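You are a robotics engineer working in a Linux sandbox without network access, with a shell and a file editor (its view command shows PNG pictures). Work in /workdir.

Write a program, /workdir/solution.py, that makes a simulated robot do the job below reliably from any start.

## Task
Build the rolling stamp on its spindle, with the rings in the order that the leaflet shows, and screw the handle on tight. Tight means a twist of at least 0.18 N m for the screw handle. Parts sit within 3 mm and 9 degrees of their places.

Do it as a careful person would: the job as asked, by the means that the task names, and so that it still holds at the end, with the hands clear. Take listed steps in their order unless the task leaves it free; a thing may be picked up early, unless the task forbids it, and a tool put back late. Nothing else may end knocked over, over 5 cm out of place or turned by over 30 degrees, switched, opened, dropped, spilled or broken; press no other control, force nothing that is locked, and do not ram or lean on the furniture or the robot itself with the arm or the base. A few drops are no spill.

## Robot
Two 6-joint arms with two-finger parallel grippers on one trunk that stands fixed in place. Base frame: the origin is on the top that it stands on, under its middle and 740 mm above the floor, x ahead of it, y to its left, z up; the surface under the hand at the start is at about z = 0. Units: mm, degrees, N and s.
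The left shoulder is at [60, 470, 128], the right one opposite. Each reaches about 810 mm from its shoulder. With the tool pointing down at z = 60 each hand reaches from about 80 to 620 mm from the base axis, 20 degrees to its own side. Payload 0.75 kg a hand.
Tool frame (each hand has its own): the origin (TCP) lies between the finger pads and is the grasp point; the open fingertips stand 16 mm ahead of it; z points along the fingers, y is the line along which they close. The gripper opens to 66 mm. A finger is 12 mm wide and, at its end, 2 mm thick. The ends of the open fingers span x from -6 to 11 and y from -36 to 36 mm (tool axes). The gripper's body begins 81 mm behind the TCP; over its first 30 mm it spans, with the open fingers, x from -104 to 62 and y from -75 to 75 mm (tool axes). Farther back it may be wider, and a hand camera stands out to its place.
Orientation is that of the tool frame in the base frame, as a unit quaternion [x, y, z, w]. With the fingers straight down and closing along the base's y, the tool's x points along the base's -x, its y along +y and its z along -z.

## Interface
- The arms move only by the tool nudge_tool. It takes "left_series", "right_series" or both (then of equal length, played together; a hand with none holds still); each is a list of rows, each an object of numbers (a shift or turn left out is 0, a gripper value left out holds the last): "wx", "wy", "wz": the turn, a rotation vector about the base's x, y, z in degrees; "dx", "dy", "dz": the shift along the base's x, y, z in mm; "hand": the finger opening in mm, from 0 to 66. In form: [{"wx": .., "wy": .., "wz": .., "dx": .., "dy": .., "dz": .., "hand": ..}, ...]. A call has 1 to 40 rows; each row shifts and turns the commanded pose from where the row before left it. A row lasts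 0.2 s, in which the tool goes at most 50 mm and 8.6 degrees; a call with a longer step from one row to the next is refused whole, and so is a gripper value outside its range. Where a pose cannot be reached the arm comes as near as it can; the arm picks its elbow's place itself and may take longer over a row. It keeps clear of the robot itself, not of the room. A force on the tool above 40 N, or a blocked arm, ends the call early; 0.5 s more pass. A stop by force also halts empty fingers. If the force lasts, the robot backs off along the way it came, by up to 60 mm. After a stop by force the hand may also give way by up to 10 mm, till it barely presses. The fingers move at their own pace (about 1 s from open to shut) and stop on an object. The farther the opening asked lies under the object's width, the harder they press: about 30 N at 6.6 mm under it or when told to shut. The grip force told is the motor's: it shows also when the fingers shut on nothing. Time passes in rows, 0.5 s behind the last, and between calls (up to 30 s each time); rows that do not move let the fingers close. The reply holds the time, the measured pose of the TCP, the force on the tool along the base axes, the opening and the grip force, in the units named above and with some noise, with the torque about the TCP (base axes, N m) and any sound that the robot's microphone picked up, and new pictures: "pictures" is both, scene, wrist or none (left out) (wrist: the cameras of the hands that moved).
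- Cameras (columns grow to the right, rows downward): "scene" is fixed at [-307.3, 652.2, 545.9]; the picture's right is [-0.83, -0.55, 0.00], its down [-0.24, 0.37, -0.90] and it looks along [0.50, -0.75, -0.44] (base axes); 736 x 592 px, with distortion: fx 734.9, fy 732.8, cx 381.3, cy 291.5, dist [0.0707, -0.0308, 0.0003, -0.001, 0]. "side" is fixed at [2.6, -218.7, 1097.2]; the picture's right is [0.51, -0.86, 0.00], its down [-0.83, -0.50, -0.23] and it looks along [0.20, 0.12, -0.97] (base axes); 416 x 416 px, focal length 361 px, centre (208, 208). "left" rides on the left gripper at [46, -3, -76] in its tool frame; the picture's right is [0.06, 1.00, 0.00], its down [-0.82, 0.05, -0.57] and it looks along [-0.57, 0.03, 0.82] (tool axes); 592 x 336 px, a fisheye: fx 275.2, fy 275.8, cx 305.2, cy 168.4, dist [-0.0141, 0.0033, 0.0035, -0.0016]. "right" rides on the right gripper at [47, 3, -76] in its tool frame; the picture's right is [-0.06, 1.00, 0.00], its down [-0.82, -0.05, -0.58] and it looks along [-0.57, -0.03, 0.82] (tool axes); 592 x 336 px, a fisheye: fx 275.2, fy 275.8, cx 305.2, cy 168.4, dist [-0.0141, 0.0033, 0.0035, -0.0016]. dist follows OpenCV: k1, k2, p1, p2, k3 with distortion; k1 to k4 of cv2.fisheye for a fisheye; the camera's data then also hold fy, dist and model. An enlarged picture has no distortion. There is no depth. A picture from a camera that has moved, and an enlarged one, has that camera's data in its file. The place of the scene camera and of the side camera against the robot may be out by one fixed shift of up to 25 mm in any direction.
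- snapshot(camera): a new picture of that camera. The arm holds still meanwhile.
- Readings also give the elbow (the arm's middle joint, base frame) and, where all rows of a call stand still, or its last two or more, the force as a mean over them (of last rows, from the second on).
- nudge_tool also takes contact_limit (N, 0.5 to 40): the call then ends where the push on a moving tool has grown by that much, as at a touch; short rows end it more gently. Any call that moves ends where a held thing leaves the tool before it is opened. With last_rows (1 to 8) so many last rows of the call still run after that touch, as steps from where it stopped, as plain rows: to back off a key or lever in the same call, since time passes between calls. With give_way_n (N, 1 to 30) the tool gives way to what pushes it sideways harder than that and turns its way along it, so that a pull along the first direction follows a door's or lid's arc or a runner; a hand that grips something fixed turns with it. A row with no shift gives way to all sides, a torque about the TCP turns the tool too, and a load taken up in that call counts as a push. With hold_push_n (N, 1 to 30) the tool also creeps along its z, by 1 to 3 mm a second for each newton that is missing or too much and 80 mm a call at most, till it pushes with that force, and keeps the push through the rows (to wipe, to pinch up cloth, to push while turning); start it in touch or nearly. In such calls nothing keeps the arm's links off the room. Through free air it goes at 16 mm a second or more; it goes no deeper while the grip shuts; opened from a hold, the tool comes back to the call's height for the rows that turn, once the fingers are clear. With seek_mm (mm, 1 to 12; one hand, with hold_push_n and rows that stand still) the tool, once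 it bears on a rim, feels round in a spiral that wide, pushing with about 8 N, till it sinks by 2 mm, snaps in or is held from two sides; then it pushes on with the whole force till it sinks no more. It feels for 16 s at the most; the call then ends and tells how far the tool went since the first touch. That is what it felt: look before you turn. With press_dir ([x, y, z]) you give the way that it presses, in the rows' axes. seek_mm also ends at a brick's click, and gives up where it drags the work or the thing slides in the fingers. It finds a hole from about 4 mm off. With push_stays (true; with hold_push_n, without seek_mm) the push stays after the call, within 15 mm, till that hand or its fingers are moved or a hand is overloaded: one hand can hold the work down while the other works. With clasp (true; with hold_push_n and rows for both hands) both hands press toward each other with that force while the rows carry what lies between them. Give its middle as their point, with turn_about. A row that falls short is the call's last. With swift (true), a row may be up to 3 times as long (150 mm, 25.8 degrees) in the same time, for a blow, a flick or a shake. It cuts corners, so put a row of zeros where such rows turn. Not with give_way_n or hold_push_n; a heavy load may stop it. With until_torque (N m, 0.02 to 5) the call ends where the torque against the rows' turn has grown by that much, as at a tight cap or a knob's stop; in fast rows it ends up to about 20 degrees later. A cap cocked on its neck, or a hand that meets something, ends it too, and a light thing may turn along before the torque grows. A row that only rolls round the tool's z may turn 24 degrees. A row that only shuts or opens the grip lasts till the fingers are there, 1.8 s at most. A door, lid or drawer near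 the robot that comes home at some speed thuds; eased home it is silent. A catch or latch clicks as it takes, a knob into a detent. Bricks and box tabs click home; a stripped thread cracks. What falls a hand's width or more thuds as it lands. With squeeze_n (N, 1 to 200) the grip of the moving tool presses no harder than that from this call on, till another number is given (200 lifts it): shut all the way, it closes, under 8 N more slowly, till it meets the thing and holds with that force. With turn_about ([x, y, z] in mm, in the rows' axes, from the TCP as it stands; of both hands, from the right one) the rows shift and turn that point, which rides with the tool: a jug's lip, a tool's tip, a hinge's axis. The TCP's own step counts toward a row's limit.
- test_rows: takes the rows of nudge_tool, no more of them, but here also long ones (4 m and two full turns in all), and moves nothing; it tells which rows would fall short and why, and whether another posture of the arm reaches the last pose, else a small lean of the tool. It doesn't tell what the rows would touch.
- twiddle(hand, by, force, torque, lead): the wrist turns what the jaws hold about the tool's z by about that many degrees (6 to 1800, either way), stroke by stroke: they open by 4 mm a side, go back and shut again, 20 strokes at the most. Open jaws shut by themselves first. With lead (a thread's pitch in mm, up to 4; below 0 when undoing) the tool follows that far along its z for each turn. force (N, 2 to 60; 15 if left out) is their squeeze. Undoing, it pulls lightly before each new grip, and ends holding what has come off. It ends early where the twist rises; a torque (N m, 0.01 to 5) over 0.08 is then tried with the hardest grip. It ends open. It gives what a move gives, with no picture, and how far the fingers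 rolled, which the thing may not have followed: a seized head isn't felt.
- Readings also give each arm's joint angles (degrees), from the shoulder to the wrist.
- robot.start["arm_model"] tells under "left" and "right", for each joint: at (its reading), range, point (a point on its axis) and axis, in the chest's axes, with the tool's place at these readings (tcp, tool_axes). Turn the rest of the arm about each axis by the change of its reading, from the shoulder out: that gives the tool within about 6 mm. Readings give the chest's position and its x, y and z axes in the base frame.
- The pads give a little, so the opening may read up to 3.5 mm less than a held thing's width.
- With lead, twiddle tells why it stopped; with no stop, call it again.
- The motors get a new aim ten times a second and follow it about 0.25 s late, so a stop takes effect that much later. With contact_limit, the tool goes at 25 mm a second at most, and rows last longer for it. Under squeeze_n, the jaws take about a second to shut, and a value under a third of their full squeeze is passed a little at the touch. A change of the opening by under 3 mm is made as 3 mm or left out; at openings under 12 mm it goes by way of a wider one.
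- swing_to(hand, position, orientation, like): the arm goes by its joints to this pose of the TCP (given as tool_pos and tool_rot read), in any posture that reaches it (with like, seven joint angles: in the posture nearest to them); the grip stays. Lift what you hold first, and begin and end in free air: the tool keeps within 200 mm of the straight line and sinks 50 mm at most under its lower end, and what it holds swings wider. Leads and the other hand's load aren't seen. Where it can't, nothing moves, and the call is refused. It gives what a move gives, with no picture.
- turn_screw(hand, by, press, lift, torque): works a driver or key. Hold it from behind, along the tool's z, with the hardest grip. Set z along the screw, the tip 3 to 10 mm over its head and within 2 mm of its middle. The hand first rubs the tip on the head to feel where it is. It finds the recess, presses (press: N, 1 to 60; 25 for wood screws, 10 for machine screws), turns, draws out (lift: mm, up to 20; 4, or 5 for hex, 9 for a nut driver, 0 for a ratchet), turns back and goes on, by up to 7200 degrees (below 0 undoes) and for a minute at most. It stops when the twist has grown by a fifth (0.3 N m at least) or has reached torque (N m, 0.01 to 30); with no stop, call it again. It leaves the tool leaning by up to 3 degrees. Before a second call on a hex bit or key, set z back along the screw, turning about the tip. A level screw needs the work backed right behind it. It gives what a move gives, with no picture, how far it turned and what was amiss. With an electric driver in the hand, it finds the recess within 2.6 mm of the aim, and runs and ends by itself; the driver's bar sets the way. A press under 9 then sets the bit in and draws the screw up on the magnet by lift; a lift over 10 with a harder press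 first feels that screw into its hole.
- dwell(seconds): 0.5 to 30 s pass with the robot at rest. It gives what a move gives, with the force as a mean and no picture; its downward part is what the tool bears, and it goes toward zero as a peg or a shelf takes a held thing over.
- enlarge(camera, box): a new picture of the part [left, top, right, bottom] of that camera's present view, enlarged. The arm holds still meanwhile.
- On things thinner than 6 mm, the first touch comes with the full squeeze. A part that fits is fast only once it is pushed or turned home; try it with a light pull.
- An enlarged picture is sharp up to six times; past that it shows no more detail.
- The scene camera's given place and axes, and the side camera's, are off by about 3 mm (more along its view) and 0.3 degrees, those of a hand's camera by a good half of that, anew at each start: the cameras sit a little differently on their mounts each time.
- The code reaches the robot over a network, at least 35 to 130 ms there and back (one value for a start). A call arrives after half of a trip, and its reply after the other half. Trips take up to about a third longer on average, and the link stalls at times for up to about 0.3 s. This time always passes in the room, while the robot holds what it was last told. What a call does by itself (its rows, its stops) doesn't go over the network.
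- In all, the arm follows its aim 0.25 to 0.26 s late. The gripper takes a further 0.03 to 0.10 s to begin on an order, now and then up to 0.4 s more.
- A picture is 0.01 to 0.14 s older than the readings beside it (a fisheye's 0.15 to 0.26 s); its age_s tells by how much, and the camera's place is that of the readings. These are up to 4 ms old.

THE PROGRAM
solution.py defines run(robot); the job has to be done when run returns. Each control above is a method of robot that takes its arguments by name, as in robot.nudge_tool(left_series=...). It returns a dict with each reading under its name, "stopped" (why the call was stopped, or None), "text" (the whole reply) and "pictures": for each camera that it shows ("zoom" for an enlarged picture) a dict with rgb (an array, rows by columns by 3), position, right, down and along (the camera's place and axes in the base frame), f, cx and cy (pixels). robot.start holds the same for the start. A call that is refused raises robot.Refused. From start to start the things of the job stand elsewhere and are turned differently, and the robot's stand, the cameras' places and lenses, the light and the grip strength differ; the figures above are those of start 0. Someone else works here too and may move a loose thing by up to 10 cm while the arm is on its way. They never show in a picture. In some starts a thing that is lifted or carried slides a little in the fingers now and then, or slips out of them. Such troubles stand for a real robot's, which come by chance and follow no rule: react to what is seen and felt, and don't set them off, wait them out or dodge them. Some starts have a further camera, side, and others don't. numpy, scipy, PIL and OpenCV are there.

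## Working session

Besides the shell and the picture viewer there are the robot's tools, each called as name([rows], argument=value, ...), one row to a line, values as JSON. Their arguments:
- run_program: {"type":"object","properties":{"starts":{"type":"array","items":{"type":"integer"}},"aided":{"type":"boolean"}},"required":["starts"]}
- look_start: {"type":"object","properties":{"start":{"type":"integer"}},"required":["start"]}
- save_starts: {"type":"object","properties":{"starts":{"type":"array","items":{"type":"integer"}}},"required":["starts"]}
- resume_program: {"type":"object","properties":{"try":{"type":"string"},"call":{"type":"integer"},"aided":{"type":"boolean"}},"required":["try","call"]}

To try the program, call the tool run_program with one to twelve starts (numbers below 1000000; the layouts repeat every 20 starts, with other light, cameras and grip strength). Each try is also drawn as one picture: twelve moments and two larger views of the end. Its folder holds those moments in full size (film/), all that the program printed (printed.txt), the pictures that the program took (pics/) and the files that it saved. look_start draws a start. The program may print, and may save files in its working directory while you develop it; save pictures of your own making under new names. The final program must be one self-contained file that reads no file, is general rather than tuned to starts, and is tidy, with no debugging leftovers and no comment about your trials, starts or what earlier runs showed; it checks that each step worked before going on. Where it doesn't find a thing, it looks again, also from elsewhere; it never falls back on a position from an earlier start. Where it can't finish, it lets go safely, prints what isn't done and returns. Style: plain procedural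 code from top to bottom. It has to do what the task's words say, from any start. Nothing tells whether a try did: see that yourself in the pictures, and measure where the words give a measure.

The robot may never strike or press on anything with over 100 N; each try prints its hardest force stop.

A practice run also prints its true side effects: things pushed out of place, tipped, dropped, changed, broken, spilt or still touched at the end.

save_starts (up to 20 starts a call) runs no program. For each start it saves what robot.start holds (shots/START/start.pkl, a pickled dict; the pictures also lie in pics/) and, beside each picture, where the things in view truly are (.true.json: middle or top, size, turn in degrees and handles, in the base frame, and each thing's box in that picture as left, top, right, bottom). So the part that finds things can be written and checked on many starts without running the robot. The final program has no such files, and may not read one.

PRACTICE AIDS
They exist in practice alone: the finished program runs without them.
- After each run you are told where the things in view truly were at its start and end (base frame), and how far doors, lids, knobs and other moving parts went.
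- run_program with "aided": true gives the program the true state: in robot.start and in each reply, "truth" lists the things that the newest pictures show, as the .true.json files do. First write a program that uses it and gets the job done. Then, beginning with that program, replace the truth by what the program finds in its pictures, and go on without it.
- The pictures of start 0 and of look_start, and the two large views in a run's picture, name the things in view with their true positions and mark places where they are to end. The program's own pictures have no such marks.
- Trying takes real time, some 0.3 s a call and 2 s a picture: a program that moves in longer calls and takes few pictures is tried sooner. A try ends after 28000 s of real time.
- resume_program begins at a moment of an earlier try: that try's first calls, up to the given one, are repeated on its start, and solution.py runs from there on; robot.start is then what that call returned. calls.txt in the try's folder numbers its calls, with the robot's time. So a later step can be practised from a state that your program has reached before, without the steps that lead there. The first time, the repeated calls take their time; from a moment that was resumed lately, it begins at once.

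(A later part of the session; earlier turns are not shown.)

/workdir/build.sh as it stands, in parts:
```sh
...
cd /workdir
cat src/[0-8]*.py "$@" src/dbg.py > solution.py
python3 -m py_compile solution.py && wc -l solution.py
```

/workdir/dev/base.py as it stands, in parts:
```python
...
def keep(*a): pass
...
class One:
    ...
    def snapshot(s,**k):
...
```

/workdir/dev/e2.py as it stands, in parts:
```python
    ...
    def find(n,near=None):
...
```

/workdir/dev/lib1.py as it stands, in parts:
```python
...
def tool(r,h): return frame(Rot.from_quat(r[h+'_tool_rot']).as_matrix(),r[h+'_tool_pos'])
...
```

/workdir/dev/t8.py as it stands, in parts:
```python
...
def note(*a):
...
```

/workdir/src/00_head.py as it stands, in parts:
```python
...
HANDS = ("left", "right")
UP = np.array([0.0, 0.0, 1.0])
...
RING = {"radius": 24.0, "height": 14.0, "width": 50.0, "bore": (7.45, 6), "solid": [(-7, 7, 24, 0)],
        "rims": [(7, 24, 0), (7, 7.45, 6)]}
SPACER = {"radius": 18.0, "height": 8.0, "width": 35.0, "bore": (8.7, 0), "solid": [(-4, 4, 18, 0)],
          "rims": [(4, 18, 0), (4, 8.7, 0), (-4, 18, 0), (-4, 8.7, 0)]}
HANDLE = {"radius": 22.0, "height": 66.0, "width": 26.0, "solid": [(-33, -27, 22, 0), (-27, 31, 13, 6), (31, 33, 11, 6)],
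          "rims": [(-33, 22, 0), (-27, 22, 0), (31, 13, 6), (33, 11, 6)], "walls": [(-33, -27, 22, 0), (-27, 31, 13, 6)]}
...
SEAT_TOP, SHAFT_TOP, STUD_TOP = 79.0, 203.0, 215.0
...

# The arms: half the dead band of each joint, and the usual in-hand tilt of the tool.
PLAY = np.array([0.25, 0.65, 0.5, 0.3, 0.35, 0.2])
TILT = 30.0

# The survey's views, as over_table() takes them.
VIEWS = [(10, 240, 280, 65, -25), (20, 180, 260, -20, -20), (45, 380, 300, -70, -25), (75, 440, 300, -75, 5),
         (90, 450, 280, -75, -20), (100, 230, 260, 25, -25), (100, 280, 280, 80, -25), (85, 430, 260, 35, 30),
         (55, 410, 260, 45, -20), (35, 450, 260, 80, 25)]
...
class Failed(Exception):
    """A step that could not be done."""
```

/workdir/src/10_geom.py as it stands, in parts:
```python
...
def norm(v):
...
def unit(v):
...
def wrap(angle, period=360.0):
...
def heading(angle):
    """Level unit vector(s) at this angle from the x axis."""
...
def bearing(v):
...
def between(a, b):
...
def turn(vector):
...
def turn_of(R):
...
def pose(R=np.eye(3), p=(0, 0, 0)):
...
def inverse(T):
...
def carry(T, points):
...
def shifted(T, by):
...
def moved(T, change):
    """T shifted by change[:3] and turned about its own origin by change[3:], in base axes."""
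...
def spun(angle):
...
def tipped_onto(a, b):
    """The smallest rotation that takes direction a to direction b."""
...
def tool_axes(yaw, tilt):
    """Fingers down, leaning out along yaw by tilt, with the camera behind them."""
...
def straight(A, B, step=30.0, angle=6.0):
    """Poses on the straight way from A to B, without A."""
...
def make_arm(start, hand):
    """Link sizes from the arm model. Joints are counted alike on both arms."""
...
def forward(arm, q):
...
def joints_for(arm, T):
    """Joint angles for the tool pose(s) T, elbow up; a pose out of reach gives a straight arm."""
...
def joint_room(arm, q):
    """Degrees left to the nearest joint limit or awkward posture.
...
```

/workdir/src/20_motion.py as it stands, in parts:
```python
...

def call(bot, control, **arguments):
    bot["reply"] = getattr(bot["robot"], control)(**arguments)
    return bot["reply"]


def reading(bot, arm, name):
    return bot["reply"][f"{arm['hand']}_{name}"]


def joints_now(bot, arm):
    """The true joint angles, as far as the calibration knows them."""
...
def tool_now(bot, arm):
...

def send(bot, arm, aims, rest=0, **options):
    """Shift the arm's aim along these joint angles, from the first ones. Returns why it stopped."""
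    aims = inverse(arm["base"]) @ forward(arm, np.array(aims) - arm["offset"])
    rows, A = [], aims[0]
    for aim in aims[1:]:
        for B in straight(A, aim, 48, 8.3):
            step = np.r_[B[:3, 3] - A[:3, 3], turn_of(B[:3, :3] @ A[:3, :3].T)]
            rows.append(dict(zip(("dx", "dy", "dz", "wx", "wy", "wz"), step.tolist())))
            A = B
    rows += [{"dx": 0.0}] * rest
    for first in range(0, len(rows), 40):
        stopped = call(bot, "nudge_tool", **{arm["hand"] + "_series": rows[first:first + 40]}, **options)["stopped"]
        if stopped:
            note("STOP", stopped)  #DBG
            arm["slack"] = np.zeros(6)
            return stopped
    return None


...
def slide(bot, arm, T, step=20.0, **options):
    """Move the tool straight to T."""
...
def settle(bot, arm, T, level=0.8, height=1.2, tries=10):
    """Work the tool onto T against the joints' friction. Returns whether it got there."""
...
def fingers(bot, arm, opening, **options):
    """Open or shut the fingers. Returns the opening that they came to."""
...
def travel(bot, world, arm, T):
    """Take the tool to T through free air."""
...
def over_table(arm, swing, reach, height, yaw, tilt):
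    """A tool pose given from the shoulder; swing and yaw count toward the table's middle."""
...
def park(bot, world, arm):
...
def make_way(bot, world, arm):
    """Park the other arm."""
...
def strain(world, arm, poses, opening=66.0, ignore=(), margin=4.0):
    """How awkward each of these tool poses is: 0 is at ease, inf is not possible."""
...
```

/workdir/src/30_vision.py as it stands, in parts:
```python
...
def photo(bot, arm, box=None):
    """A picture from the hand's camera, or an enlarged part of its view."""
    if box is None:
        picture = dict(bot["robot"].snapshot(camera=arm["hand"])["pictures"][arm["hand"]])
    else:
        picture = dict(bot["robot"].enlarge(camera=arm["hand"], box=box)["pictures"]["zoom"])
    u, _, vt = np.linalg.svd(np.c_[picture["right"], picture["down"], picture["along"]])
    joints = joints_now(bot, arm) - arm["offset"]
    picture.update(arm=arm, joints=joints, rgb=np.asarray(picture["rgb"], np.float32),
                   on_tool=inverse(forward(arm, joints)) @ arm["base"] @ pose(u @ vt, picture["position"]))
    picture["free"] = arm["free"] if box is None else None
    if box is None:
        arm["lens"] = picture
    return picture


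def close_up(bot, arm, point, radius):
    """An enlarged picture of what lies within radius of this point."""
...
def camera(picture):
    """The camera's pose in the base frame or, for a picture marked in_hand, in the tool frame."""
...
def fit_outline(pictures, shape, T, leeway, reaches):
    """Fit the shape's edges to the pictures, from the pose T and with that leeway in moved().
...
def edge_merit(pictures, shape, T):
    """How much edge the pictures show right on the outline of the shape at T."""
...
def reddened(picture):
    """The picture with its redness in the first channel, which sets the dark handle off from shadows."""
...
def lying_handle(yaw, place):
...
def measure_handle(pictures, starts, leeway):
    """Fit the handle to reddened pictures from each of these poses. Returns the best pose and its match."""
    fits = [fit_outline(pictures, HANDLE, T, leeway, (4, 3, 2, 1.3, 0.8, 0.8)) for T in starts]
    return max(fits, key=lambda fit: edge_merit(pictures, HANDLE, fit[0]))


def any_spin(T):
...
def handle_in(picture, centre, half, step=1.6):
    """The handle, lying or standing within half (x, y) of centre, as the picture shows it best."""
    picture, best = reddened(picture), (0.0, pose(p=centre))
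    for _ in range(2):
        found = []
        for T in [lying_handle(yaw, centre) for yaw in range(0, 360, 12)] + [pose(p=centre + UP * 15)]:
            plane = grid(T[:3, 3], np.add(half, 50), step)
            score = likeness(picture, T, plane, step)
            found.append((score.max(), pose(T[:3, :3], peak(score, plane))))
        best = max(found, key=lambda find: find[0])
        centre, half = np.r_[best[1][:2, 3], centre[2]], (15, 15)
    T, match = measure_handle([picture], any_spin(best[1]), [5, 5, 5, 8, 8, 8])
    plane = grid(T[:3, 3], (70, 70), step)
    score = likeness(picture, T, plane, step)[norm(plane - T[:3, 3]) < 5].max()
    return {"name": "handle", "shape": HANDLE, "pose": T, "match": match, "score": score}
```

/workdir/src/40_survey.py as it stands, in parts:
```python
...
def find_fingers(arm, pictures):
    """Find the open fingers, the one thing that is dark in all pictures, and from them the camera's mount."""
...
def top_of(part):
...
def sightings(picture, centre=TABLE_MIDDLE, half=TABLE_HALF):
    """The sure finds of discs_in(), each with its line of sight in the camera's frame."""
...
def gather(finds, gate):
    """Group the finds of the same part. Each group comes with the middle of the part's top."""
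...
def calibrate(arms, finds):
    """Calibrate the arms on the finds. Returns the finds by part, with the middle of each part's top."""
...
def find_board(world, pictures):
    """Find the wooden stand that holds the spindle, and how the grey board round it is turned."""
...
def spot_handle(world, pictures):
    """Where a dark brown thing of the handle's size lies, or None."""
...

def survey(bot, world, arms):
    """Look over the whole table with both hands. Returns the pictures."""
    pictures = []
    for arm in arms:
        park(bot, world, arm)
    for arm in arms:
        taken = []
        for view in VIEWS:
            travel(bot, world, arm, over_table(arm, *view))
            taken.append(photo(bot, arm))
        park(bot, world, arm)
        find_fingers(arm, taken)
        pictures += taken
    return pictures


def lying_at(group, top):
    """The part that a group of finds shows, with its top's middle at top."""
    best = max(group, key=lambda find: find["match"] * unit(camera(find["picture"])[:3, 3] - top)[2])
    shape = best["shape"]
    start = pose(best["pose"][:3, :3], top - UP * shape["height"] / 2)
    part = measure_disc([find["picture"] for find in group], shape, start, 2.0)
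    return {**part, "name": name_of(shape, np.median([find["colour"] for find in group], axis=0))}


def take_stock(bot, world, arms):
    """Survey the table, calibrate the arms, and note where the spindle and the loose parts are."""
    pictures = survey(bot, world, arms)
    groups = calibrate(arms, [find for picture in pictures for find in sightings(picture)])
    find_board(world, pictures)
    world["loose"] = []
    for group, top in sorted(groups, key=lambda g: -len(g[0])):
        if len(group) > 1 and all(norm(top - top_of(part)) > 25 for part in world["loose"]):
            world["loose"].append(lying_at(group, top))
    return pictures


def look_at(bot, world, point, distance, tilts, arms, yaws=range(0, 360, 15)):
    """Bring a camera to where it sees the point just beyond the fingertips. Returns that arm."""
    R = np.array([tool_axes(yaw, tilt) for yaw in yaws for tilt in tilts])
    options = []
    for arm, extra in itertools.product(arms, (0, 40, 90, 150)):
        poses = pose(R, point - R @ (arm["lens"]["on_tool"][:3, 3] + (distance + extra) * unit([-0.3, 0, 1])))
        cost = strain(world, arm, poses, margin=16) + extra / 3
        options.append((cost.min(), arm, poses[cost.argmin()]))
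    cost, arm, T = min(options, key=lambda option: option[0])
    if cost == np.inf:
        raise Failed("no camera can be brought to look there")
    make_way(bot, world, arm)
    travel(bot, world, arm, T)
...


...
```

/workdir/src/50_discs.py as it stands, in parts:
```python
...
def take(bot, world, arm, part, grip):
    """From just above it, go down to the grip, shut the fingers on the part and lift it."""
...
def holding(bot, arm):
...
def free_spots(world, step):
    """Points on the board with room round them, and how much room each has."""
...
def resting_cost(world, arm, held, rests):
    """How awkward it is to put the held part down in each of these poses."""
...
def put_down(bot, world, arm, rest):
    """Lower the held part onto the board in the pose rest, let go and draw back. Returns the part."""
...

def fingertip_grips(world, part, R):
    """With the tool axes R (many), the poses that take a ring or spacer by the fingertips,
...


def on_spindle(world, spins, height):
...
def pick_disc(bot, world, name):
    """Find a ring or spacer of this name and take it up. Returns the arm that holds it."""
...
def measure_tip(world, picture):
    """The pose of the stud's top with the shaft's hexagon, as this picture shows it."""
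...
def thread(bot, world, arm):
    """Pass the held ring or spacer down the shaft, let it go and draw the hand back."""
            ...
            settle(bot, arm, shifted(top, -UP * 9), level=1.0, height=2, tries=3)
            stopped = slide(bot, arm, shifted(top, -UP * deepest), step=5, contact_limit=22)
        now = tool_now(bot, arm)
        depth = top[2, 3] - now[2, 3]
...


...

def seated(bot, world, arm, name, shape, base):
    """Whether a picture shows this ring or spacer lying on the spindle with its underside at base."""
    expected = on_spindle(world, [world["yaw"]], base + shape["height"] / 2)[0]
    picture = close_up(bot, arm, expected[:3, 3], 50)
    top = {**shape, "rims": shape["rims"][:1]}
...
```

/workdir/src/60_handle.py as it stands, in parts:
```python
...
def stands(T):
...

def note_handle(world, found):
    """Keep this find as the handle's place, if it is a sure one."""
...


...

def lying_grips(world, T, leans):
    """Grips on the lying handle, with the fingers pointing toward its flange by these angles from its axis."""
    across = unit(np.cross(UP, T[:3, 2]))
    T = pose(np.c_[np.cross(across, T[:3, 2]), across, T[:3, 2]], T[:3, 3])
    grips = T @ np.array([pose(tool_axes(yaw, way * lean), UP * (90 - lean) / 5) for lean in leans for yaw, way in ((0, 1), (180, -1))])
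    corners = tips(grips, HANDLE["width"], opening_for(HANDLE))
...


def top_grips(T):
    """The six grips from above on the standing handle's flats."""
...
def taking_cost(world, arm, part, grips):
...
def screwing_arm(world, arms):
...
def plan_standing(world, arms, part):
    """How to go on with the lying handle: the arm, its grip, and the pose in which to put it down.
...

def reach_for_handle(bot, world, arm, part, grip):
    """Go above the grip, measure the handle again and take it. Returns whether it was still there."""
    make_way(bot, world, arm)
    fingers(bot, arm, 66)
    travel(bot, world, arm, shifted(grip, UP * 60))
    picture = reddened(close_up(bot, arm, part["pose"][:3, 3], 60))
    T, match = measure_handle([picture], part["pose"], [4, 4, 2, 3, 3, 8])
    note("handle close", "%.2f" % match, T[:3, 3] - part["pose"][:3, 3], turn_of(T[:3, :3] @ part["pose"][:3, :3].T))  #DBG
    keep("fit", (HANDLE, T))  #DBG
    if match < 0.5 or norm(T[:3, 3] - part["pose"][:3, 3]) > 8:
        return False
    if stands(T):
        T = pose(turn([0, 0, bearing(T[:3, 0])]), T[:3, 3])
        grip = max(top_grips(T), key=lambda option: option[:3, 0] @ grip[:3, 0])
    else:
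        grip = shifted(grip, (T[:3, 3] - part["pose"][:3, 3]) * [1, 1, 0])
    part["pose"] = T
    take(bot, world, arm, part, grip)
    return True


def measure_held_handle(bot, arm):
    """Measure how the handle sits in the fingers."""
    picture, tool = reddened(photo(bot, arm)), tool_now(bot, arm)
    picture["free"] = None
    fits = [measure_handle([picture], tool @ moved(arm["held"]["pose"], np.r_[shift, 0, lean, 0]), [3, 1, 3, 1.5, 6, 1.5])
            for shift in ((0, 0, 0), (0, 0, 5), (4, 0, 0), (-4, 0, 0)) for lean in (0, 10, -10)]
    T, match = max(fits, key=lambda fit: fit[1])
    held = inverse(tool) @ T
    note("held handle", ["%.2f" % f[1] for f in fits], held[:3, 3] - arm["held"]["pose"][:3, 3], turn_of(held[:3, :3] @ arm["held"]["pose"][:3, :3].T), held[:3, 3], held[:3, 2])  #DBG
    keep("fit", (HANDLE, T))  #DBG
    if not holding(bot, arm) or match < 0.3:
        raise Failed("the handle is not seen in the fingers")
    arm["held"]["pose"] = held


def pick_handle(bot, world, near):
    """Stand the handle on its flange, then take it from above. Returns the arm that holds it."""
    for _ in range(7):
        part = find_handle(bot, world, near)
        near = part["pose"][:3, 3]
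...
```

```bash
cd /workdir && cat runs/016_start42/log.txt | cut -c1-420 | head; python3 - <<'EOF'
p='src/00_head.py'; s=open(p).read()
s=s.replace('''# The arms: half the dead band of each joint, and the usual in-hand tilt of the tool.
PLAY = np.array([0.25, 0.65, 0.5, 0.3, 0.35, 0.2])
TILT = 30.0
''','''# The arms: half the dead band of each joint, how far each sags when stretched out, and the
# usual tilt of the tool against a ring or spacer.
PLAY = np.array([0.25, 0.65, 0.5, 0.3, 0.35, 0.2])
SAG = np.array([0.0, 0.9, 0.3, 0.0, 0.1, 0.0])
TILT = 30.0
ROW = ("dx", "dy", "dz", "wx", "wy", "wz")

# The screw: how far the stud enters before the thread takes, its pitch, and the twist to reach (N m),
# which leaves room above the 0.18 N m asked for the noise of the reading.
LEAD_IN, PITCH, TIGHT = 6.0, 1.0, 0.33
''')
open(p,'w').write(s)

p='src/20_motion.py'; s=open(p).read()
s=s.replace('''def call(bot, control, **arguments):
    bot["reply"] = getattr(bot["robot"], control)(**arguments)
    return bot["reply"]
''','''def call(bot, control, **arguments):
    """Use one of the robot's controls, and keep the newest readings."""
    try:
        reply = getattr(bot["robot"], control)(**arguments)
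    except bot["robot"].Refused as refusal:
        raise Failed(f"{control} was refused: {refusal}")
    bot["reply"] = {**bot["reply"], **reply}
    return reply
''')
s=s.replace('''def send(bot, arm, aims, rest=0, **options):
    """Shift the arm's aim along these joint angles, from the first ones. Returns why it stopped."""
    aims = inverse(arm["base"]) @ forward(arm, np.array(aims) - arm["offset"])
    rows, A = [], aims[0]
    for aim in aims[1:]:
        for B in straight(A, aim, 48, 8.3):
            step = np.r_[B[:3, 3] - A[:3, 3], turn_of(B[:3, :3] @ A[:3, :3].T)]
            rows.append(dict(zip(("dx", "dy", "dz", "wx", "wy", "wz"), step.tolist())))
            A = B
    rows += [{"dx": 0.0}] * rest
    for first in range(0, len(rows), 40):
        stopped = call(bot, "nudge_tool", **{arm["hand"] + "_series": rows[first:first + 40]}, **options)["stopped"]
        if stopped:
            note("STOP", stopped)  #DBG
            arm["slack"] = np.zeros(6)
            return stopped
    return None
''','''def play(bot, arm, steps, rest=0, **options):
    """Play these shifts and turns, and then so many still rows. Returns why it stopped, or None."""
    rows = [dict(zip(ROW, map(float, step))) for step in [*steps, *np.zeros((rest, 6))]]
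    for first in range(0, len(rows), 40):
        stopped = call(bot, "nudge_tool", **{arm["hand"] + "_series": rows[first:first + 40]}, **options)["stopped"]
        if stopped:
            note("STOP", stopped)  #DBG
            arm["slack"] = np.zeros(6)
            return stopped
    return None


def as_read(arm, q):
    """The tool pose(s) that the robot reads at these true joint angles."""
    return inverse(arm["base"]) @ forward(arm, np.array(q) - arm["offset"])


def send(bot, arm, aims, rest=0, **options):
    """Shift the arm's aim along these joint angles, from the first ones."""
    aims = as_read(arm, aims)
    poses = [aims[0]] + [T for A, B in zip(aims, aims[1:]) for T in straight(A, B, 48, 8.3)]
    steps = [np.r_[B[:3, 3] - A[:3, 3], turn_of(B[:3, :3] @ A[:3, :3].T)] for A, B in zip(poses, poses[1:])]
    return play(bot, arm, steps, rest, **options)
''')
open(p,'w').write(s)

p='src/30_vision.py'; s=open(p).read()
s=s.replace('''bot["robot"].snapshot(camera=arm["hand"])''','''call(bot, "snapshot", camera=arm["hand"])''')
s=s.replace('''bot["robot"].enlarge(camera=arm["hand"], box=box)''','''call(bot, "enlarge", camera=arm["hand"], box=box)''')
s=s.replace('''    """Fit the handle to reddened pictures from each of these poses. Returns the best pose and its match."""
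    fits = [fit_outline(pictures, HANDLE, T, leeway, (4, 3, 2, 1.3, 0.8, 0.8)) for T in starts]
    return max(fits, key=lambda fit: edge_merit(pictures, HANDLE, fit[0]))
''','''    """Fit the handle to the pictures from each of these poses. Returns the best pose and its match."""
    fits = [fit_outline(pictures, HANDLE, T, leeway, (4, 3, 2, 1.3, 0.8, 0.8)) for T in starts]
    return max(fits, key=lambda fit: fit[1] * edge_merit(pictures, HANDLE, fit[0]))
''')
open(p,'w').write(s)

p='src/40_survey.py'; s=open(p).read()
a=s.index('def survey('); b=s.index('def lying_at(')
s=s[:a]+'''def survey(bot, world):
    """Look over the whole table with both hands, each time from other places. Returns the pictures."""
    pictures, change = [], [0, 6, -6][world["surveys"] % 3] * np.array([1, 2, 1, -2, 0])
    world["surveys"] += 1
    for arm in bot["arms"]:
        park(bot, world, arm)
    for arm in bot["arms"]:
        taken = []
        for view in VIEWS:
            T = next((T for T in (over_table(arm, *(view + change)), over_table(arm, *view))
                      if strain(world, arm, T) < np.inf), None)
            if T is not None:
                travel(bot, world, arm, T)
                taken.append(photo(bot, arm))
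        park(bot, world, arm)
        if arm["free"] is None:
            find_fingers(arm, taken)
        pictures += taken
    return pictures


def meeting_point(group, near):
    """Where the lines of sight of a group of finds meet; one line alone gives its point nearest to near."""
    eyes = np.array([camera(find["picture"]) for find in group])
    rays = np.einsum("nij,nj->ni", eyes[:, :3, :3], [find["ray"] for find in group])
    across = np.eye(3) - rays[:, :, None] * rays[:, None]
    return near + np.linalg.solve(across.sum(0) + 0.01 * np.eye(3), np.einsum("nij,nj->i", across, eyes[:, :3, 3] - near))


'''+s[b:]
a=s.index('def take_stock('); b=s.index('def look_at(')
s=s[:a]+'''def take_stock(bot, world):
    """Survey the table, and note where the spindle and the loose parts are.

    The first survey also calibrates the arms.
    """
    pictures = survey(bot, world)
    finds = [find for picture in pictures for find in sightings(picture)]
    if "spindle" in world:
        groups = [(group, meeting_point(group, place)) for group, place in gather(finds, (22, 18))]
    else:
        groups = calibrate(bot["arms"], finds)
    find_board(world, pictures)
    world["loose"] = []
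    for group, top in sorted(groups, key=lambda g: -len(g[0])):
        sure = len(group) > 1 or any(find["score"] > 2.2 and find["match"] > 0.8 for find in group)
        if sure and top[2] < SEAT_TOP and all(norm(top - top_of(part)) > 25 for part in world["loose"]):
            world["loose"].append(lying_at(group, top))
    note("stock", [(part["name"], part["pose"][:3, 3].round().tolist(), round(between(part["pose"][:3, 2], UP))) for part in world["loose"]])  #DBG
    spot = spot_handle(world, pictures)
    if spot is not None:
        world["loose"].append({"name": "handle", "shape": HANDLE, "pose": pose(p=spot + UP * 10)})
        find_handle(bot, world, spot)


'''+s[b:]
open(p,'w').write(s)

p='src/50_discs.py'; s=open(p).read()
s=s.replace('''            stopped = slide(bot, arm, shifted(top, -UP * deepest), step=5, contact_limit=22)
''','''            for _ in range(2):
                if not stopped and top[2, 3] - tool_now(bot, arm)[2, 3] < deepest - 3:
                    stopped = slide(bot, arm, shifted(top, -UP * deepest), step=5, contact_limit=22)
''')
s=s.replace('''def seated(bot, world, arm, name, shape, base):
    """Whether a picture shows this ring or spacer lying on the spindle with its underside at base."""
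    expected = on_spindle(world, [world["yaw"]], base + shape["height"] / 2)[0]
''','''def seated(bot, world, arm, name):
    """Whether a picture shows this ring or spacer lying on top of the stack."""
    shape = shape_of(name)
    expected = on_spindle(world, [world["yaw"]], world["top"] + shape["height"] / 2)[0]
''')
s=s.replace('''def fingertip_grips(''','''def shape_of(name):
    return {"spacer": SPACER, "handle": HANDLE}.get(name, RING)


def fingertip_grips(''')
s+='''

def add_disc(bot, world, name):
    """Take a ring or spacer and put it on the spindle. Returns the arm that did it."""
    arm = pick_disc(bot, world, name)
    thread(bot, world, arm)
    return arm
'''
open(p,'w').write(s)

p='src/60_handle.py'; s=open(p).read()
a=s.index('def note_handle('); b=s.index('def lying_grips(')
s=s[:a]+'''def squared(T):
    """The handle's pose with its y level: upright if it stands, spun about its own axis if it lies."""
    if stands(T):
        return pose(turn([0, 0, bearing(T[:3, 0])]), T[:3, 3])
    across = unit(np.cross(UP, T[:3, 2]))
    return pose(np.c_[np.cross(across, T[:3, 2]), across, T[:3, 2]], T[:3, 3])


def find_handle(bot, world, near):
    """Look for the handle round a point, from more than one side if need be. Returns it, or None."""
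    yaws, point = np.arange(0, 360, 15), np.r_[near[:2], 26.0]
    for distance in (220, 300, 300):
        arm = look_at(bot, world, point, distance, (-15, 0, 15), bot["arms"], yaws)
        found = handle_in(photo(bot, arm), point, (130, 130), 2.4)
        if found["score"] > 0.7:
            point = np.r_[found["pose"][:2, 3], 26.0]
            found = handle_in(close_up(bot, arm, point, 65), point, (15, 15))
            note("handle", "%.2f %.2f" % (found["match"], found["score"]), found["pose"][:3, 3], bearing(found["pose"][:3, 2]).round(), between(found["pose"][:3, 2], UP).round(1))  #DBG
            keep("fit", (HANDLE, found["pose"]))  #DBG
            if found["score"] > 1.0 and found["match"] > 0.5:
                part = {"name": "handle", "shape": HANDLE, "pose": squared(found["pose"])}
                world["loose"] = [other for other in world["loose"] if other["shape"] is not HANDLE] + [part]
                return part
        yaws = yaws[np.abs(wrap(yaws + 90 - bearing(tool_now(bot, arm)[:3, 1]))) > 40]
    return None


'''+s[b:]
s=s.replace('''    across = unit(np.cross(UP, T[:3, 2]))
    T = pose(np.c_[np.cross(across, T[:3, 2]), across, T[:3, 2]], T[:3, 3])
    grips = T @''','''    grips = T @''')
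a=s.index('def reach_for_handle(')
s=s[:a]+'''def reach_for_handle(bot, world, arm, part, grip):
    """Go above the grip, measure the handle again and take it. Returns whether it was still there."""
    make_way(bot, world, arm)
    fingers(bot, arm, 66)
    travel(bot, world, arm, shifted(grip, UP * 60))
    picture = reddened(close_up(bot, arm, part["pose"][:3, 3], 60))
    T, match = measure_handle([picture], any_spin(part["pose"]), [4, 4, 2, 3, 3, 8])
    note("handle close", "%.2f" % match, T[:3, 3] - part["pose"][:3, 3], turn_of(T[:3, :3] @ part["pose"][:3, :3].T))  #DBG
    keep("fit", (HANDLE, T))  #DBG
    if match < 0.5 or norm(T[:3, 3] - part["pose"][:3, 3]) > 8:
        return False
    T = squared(T)
    if stands(T):
        grip = max(top_grips(T), key=lambda option: option[:3, 0] @ grip[:3, 0])
        T = pose(turn([0, 0, bearing(grip[:3, 0])]), T[:3, 3])
    else:
        grip = shifted(grip, (T[:3, 3] - part["pose"][:3, 3]) * [1, 1, 0])
    part["pose"] = T
    take(bot, world, arm, part, grip)
    return True


def measure_held_handle(bot, arm):
    """Measure how the handle sits in the fingers, which hold it by two flats or two corners."""
    picture = photo(bot, arm)
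    picture = {**picture, "rgb": 16 * np.sqrt(picture["rgb"]), "free": None, "in_hand": True}
    spin = 30 if reading(bot, arm, "opening") > HANDLE["width"] + 1.5 else 0
    held = arm["held"]["pose"] @ spun(spin)
    for size in (1.0, 0.45):
        starts = [moved(held, size * np.array([x, 0, z, 0, lean, 0])) for lean in (0, 8, -8)
                  for x, z in ((0, 0), (0, 6), (0, 12), (0, -6), (5, 0), (-5, 0), (5, 6), (-5, 6))]
        held, match = measure_handle([picture], starts, [3, 1, 3, 1.5, 6, 1.5])
    keep("fit", (HANDLE, tool_now(bot, arm) @ held))  #DBG
    held = held @ spun(-spin)
    note("held handle", "%.2f" % match, held[:3, 3] - arm["held"]["pose"][:3, 3], turn_of(held[:3, :3] @ arm["held"]["pose"][:3, :3].T), held[:3, 3], held[:3, 2])  #DBG
    if not holding(bot, arm) or match < 0.4:
        raise Failed("the handle is not seen in the fingers")
    arm["held"]["pose"] = held


def pick_handle(bot, world):
    """Stand the handle on its flange, then take it from above. Returns the arm that holds it."""
    for _ in range(7):
        part = next((find_handle(bot, world, part["pose"][:3, 3]) for part in world["loose"] if part["shape"] is HANDLE), None)
        if part is None:
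            raise Failed("the handle is not in sight")
        if stands(part["pose"]):
            arm, grips = screwing_arm(world, bot["arms"]), top_grips(part["pose"])
            cost = taking_cost(world, arm, part, grips)
            if cost.min() == np.inf:
                raise Failed("the handle stands out of reach")
            if reach_for_handle(bot, world, arm, part, grips[cost.argmin()]):
                return arm
            continue
        cost, arm, grip, rest = plan_standing(world, bot["arms"], part)
        note("handle plan", cost, arm["hand"], joints_for(arm, grip), rest[:3, 3], rest[:3, 2], joints_for(arm, rest @ inverse(part["pose"]) @ grip))  #DBG
        if cost == np.inf:
            raise Failed("no way to grip the handle")
        if reach_for_handle(bot, world, arm, part, grip):
            travel(bot, world, arm, shifted(rest @ inverse(arm["held"]["pose"]), UP * 45))
            measure_held_handle(bot, arm)
            put_down(bot, world, arm, rest)
    raise Failed("the handle could not be taken up")
'''
open(p,'w').write(s)
EOF
cat > src/70_screw.py <<'EOF'
# ---------------------------------------------------------------- screwing

def plumb(arm, held, foot, roll):
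    """The tool pose that holds the handle upright with its underside at foot.

    It leans outward where the arm's reach needs that.
    """
    out = bearing(foot - arm["shoulder"])
    for lean in np.arange(0, 20, 0.5):
        R = turn(heading(out - 90) * lean) @ tool_axes(out + roll, 0) @ tipped_onto(held[:3, 2], -UP)
        T = pose(R, foot - R @ carry(held, -UP * HANDLE["height"] / 2))
        if joint_room(arm, joints_for(arm, T)) > 1:
            return T
    raise Failed("the spindle is out of reach")


def set_on_stud(bot, world, arm):
    """Set the held handle's hole on the stud. Returns where the stud's top is."""
    def holding_at(foot):
        return plumb(arm, arm["held"]["pose"], foot, roll)

    def depth():
        return stud[2] - carry(tool_now(bot, arm) @ arm["held"]["pose"], -UP * HANDLE["height"] / 2)[2]

    stud = np.r_[world["spindle"], STUD_TOP]
    roll = 90 * arm["signs"][0]
    beside = stud + UP * 11 + heading(bearing(stud - arm["shoulder"]) + roll) * 24
    travel(bot, world, arm, holding_at(beside + UP * 8))
    for width in (6, 6, 8, 10):
        measure_held_handle(bot, arm)
        slide(bot, arm, holding_at(beside), step=8)
        settle(bot, arm, holding_at(beside), level=2, height=2, tries=3)
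        stud = measure_tip(world, close_up(bot, arm, stud, 30))[:3, 3]
        slide(bot, arm, holding_at(stud + UP * 8), step=8)
        measure_held_handle(bot, arm)
        slide(bot, arm, holding_at(stud + UP * 4), step=3)
        settle(bot, arm, holding_at(stud + UP * 3), level=0.5, height=1.5)
        slide(bot, arm, holding_at(stud - UP * (LEAD_IN + 1)), step=2, rest=3)
        note("lowered", "%.1f" % depth(), carry(tool_now(bot, arm) @ arm["held"]["pose"], -UP * 33) - stud, reading(bot, arm, "wrist_force"), between(tool_now(bot, arm)[:3, 2], -UP))  #DBG
        if depth() < LEAD_IN - 1.5:
            play(bot, arm, [], rest=3, hold_push_n=8, seek_mm=width)
            note("sought", "%.1f" % depth(), carry(tool_now(bot, arm) @ arm["held"]["pose"], -UP * 33) - stud, bot["reply"]["text"][-250:].split("\n")[-1])  #DBG
        measure_held_handle(bot, arm)
        note("depth", "%.1f" % depth())  #DBG
        if depth() > LEAD_IN - 2.5:
            return stud
        slide(bot, arm, holding_at(stud + UP * 14), step=5)
    raise Failed("the handle does not go onto the stud")


def square_up(bot, arm, T):
    """Aim the tool afresh at T, allowing for the arm's sag. Returns the axis about which that aim rolls."""
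    aim = as_read(arm, joints_for(arm, T) - SAG)
    call(bot, "swing_to", hand=arm["hand"], position=aim[:3, 3].tolist(),
         orientation=Rotation.from_matrix(aim[:3, :3]).as_quat().tolist(), like=reading(bot, arm, "joint angles"))
    return aim[:3, 2]


def roll_wrist(bot, arm, axis, angle, step, shift=(0, 0, 0), **options):
    count = max(int(np.ceil(abs(angle) / step)), 1)
    return play(bot, arm, [np.r_[shift, axis * angle] / count] * count, **options)


def twist(bot, arm):
    """The torque with which the handle resists being screwed on."""
    return -np.dot(reading(bot, arm, "wrist_torque"), tool_now(bot, arm)[:3, 2])


def take_flats(bot, arm, axis, place, roll):
    """Roll the open fingers round the handle to this angle of the wrist, and shut them on its flats."""
    for _ in range(4):
        miss = np.clip(place - tool_now(bot, arm)[:3, 3], -6, 6)
        if roll_wrist(bot, arm, axis, roll - joints_now(bot, arm)[5], 20, 0.7 * miss, rest=1):
            break
        note("   flats", tool_now(bot, arm)[:3, 3] - place, joints_now(bot, arm)[5].round(1))  #DBG
        if norm(place - tool_now(bot, arm)[:3, 3]) < 2.5:
            break
    if not abs(fingers(bot, arm, 0) - HANDLE["width"]) < 5.5:
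        raise Failed("the fingers missed the handle on the stud")


def tighten(bot, arm, axis, idle):
    """Turn on in small steps till the handle is tight. Returns whether it is."""
    twists, shut = [0.0], reading(bot, arm, "opening")
    for _ in range(28):
        roll_wrist(bot, arm, axis, 2.5, 2.5, rest=2)
        twists.append(twist(bot, arm) - idle)
        prised = reading(bot, arm, "opening") > shut + 0.6
        note("   tighten", "%.2f" % twists[-1], reading(bot, arm, "opening"), joints_now(bot, arm)[5].round(1))  #DBG
        if np.mean(twists[-2:]) > (0.7 * TIGHT if prised else TIGHT) or twists[-1] > 1.3 * TIGHT:
            print(f"The handle is tight, with {twists[-1]:.2f} N m.")
            return True
        if len(twists) > 12 and max(twists[-4:]) < 0.1:
            break
    return False


def screw_home(bot, arm, stud):
    """Screw the handle on, stroke by stroke, till it is tight. The fingers stand open round it before and after."""
    def centred(roll):
        sunk = LEAD_IN + min(turned / 360 * PITCH, STUD_TOP - SHAFT_TOP - LEAD_IN)
        return plumb(arm, pose(tool_axes(0, 0), -UP * 5), stud - UP * sunk, -roll)

    turned, idle, snug, axis = 0.0, [], False, None
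    for _ in range(18):
        flat = joints_now(bot, arm)[5]
        if axis is None:
            axis = square_up(bot, arm, centred(flat))
        start = wrap(flat + 20, 60) - 20 if snug else wrap(flat + 135, 60) - 135
        take_flats(bot, arm, axis, centred(start)[:3, 3], start)
        if snug and tighten(bot, arm, axis, np.median(idle or [0])):
            fingers(bot, arm, 66)
            return
        stroke = 150 - joints_now(bot, arm)[5]
        if roll_wrist(bot, arm, axis, stroke, 7.5, axis * PITCH * stroke / 360, until_torque=0.13):
            snug, axis = True, None
        else:
            snug = twist(bot, arm) > np.median(idle or [0.05]) + 0.1
            idle.append(twist(bot, arm))
        turned += joints_now(bot, arm)[5] - start
        note("stroke", "%.0f" % turned, snug, "%.2f" % twist(bot, arm), reading(bot, arm, "opening"), tool_now(bot, arm)[:3, 3] - stud, reading(bot, arm, "wrist_force"))  #DBG
        fingers(bot, arm, 50)
    raise Failed("the handle does not get tight")


def leave_handle(bot, world, arm):
    """Take the fingers from round the handle on the spindle, sideways and toward the shoulder."""
    fingers(bot, arm, 66)
    now = tool_now(bot, arm)
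    T = pose(tool_axes(bearing(now[:3, 3] - arm["shoulder"]), 0), now[:3, 3])
    axis = square_up(bot, arm, now)
    roll_wrist(bot, arm, axis, -joints_now(bot, arm)[5], 20, rest=1)
    slide(bot, arm, shifted(T, T[:3, 0] * 70 + UP * 15), step=12, rest=2)


def handle_on_spindle(bot, world, arm):
    """The height of the underside of the handle that a picture shows on the spindle, or None."""
    expected = on_spindle(world, [0], SHAFT_TOP + HANDLE["height"] / 2)[0]
    picture = close_up(bot, arm, expected[:3, 3], 55)
    picture["rgb"] = 16 * np.sqrt(picture["rgb"])
    starts = [T for rise in (0, 3, 6) for T in any_spin(shifted(expected, UP * rise))]
    T, match = measure_handle([picture], starts, [1, 1, 3, 1.5, 1.5, 10])
    note("on spindle", "%.2f" % match, T[:3, 3] - expected[:3, 3], between(T[:3, 2], UP))  #DBG
    keep("fit", (HANDLE, T))  #DBG
    return T[2, 3] - HANDLE["height"] / 2 if match > 0.45 else None
EOF
cat > src/80_job.py <<'EOF'
# ---------------------------------------------------------------- the job

def set_aside(bot, world, arm):
    """Put the held part down on a free spot of the board."""
    shape, spots = arm["held"]["shape"], free_spots(world, 50)[0]
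    rests = [pose(turn([0, 0, spin]), spot + UP * shape["height"] / 2) for spot in spots for spin in range(0, 360, 30)]
    if shape is HANDLE:
        rests += [lying_handle(yaw, spot + UP * 18) for spot in spots for yaw in range(0, 360, 30)]
    cost = resting_cost(world, arm, arm["held"], np.array(rests))
    if cost.min() == np.inf:
        raise Failed(f"there is no place to put the {arm['held']['name']} down")
    put_down(bot, world, arm, rests[cost.argmin()])


def free_hands(bot, world):
    """Put down what the hands hold, and park them with the fingers open."""
    for arm in sorted(bot["arms"], key=lambda arm: tool_now(bot, arm)[2, 3]):
        for _ in range(3):
            try:
                if not holding(bot, arm):
                    arm["held"] = None
                if tool_now(bot, arm)[2, 3] < 70:
                    slide(bot, arm, shifted(tool_now(bot, arm), UP * 50), step=12)
                if arm["held"]:
                    set_aside(bot, world, arm)
                fingers(bot, arm, 66)
                park(bot, world, arm)
                break
            except Failed as trouble:
                print(f"Trouble: {trouble}.")
                note("TROUBLE in free_hands", trouble)  #DBG


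def persist(bot, world, step, *details):
    """Try a step till it has worked; after a failure, free the hands and look over the table again."""
    for attempt in range(5):
        try:
            if attempt and "spindle" in world and step is not take_stock:
                take_stock(bot, world)
            return step(bot, world, *details)
        except Failed as trouble:
            print(f"Trouble: {trouble}.")
            note("TROUBLE", trouble)  #DBG
            free_hands(bot, world)
    raise Failed("five tries failed")


def seen_from_elsewhere(bot, world, height, check):
    """Whether the check holds for a camera that looks at the spindle from one of two sides."""
    yaws = np.arange(0, 360, 15)
    for _ in range(2):
        arm = look_at(bot, world, np.r_[world["spindle"], height], 170, (25, 40), bot["arms"], yaws)
        if check(arm):
            return True
        yaws = yaws[np.abs(wrap(yaws + 90 - bearing(tool_now(bot, arm)[:3, 1]))) > 40]
    return False


def add_disc(bot, world, name):
    """Put a ring or spacer on the spindle, and see that it lies on the stack."""
    if not (world["unsure"] and seen_from_elsewhere(bot, world, world["top"], lambda arm: seated(bot, world, arm, name))):
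        arm = pick_disc(bot, world, name)
        world["unsure"] = True
        thread(bot, world, arm)
        if not seated(bot, world, arm, name):
            raise Failed(f"the {name} is not seen on the stack")
    world["unsure"] = False
    world["top"] += shape_of(name)["height"]


def add_handle(bot, world):
    """Screw the handle on, and see that it sits on the stack."""
    arm = pick_handle(bot, world)
    stud = set_on_stud(bot, world, arm)
    keep("state", pickle.dumps((bot["arms"], world, stud)))  #DBG
    fingers(bot, arm, 50)
    arm["held"] = None
    try:
        screw_home(bot, arm, stud)
    finally:
        leave_handle(bot, world, arm)
        world["top"] = STUD_TOP + HANDLE["height"]
    handle_on_spindle(bot, world, arm)
EOF
python3 - <<'EOF'
p='/workdir/src/50_discs.py'; s=open(p).read()
s=s[:s.index('\n\ndef add_disc')]
open(p,'w').write(s)
EOF
cat > src/90_main.py <<'EOF'


def run(robot):
    bot = {"robot": robot, "reply": robot.start, "arms": [make_arm(robot.start, hand) for hand in HANDS]}
    world = {"loose": [], "top": SEAT_TOP, "surveys": 0, "unsure": False}
    missing = ["rings and spacers", "handle"]
    try:
        persist(bot, world, take_stock)
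        keep("arms", [{k: v for k, v in a.items() if k not in ("lens",)} for a in bot["arms"]])  #DBG
        order = persist(bot, world, read_leaflet)
        missing = [name for ring in order for name in (ring, "spacer")][:-1] + ["handle"]
        while missing[0] != "handle":
            persist(bot, world, add_disc, missing[0])
            missing.pop(0)
        persist(bot, world, add_handle)
        print("The stamp is built.")
    except Failed as trouble:
        print(f"Not done ({trouble}). Still to go on the spindle: {', '.join(missing)}.")
    free_hands(bot, world)
EOF
cat > dev/s5.py <<'EOF'


def run(robot):
    bot = {"robot": robot, "reply": robot.start, "arms": [make_arm(robot.start, hand) for hand in HANDS]}
    world = {"loose": [], "top": SEAT_TOP, "surveys": 0, "unsure": False}
    persist(bot, world, take_stock)
    keep("arms", [{k: v for k, v in a.items() if k not in ("lens",)} for a in bot["arms"]])
    world["leaflet"]=(0,240)
    add_handle(bot, world)
    free_hands(bot, world)
EOF
sed -i 's/^cat src\/\[0-8\]\*.py/for f in src\/[0-8]*.py; do cat $f; echo; echo; done > \/tmp\/lib.py; cat \/tmp\/lib.py/' build.sh; cat build.sh; ./build.sh dev/s5.py; grep -n "stamp spindle" layouts.txt | awk '{print NR-1, $4,$5}' | tr '\n' ';'
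```

```text
   1    0.0 start [ 2.79 -4.26 31.6 ] [  5.9 -14.9   7.4] [ 0.28  0.22 -0.03] 24.7 0.2 stopped in row 2 (left hand): the force on the tool changed by as much as was asked; the c [([227.0, 18.0, 248.0], 140.0, 2)]
   2  201.2 ["left joints allow a turn about the tool's z of: [170.0, -170.0]", 'the left tool went since the first touch: [-0.7, -4.1, -1.3]']
   3  201.2 seek [ 1.65 -8.13 24.41] [ 6.6 -8.7 19.7] [-0.25 -0.25 -0.06] 24.7 -0.6  [([226.0, 14.0, 242.0], 141.0, 2)]
   5  203.1 rolled [-5.66 -4.87 23.92] [ 2.3 -5.7 23.8] [1.17 0.35 0.02] 25.2 117.7  [([223.0, 14.0, 241.0], 20.0, 2)]
#!/bin/bash
# dev build: all library parts, then the given main file(s), then the debug wrapper
cd /workdir
for f in src/[0-8]*.py; do cat $f; echo; echo; done > /tmp/lib.py; cat /tmp/lib.py "$@" src/dbg.py > solution.py
python3 -m py_compile solution.py && wc -l solution.py
1815 solution.py
0 [225.0, 20.0,;1 [225.0, -30.0,;2 [225.0, 20.0,;3 [225.0, 20.0,;4 [225.0, -30.0,;5 [225.0, 20.0,;6 [325.0, 20.0,;7 [325.0, 20.0,;8 [325.0, -80.0,;9 [275.0, -30.0,;10 [225.0, 20.0,;11 [275.0, -30.0,;12 [225.0, 20.0,;13 [325.0, -80.0,;14 [225.0, 20.0,;15 [225.0, 20.0,;16 [225.0, 20.0,;17 [225.0, -30.0,;18 [325.0, 20.0,;19 [325.0, -80.0,;
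```

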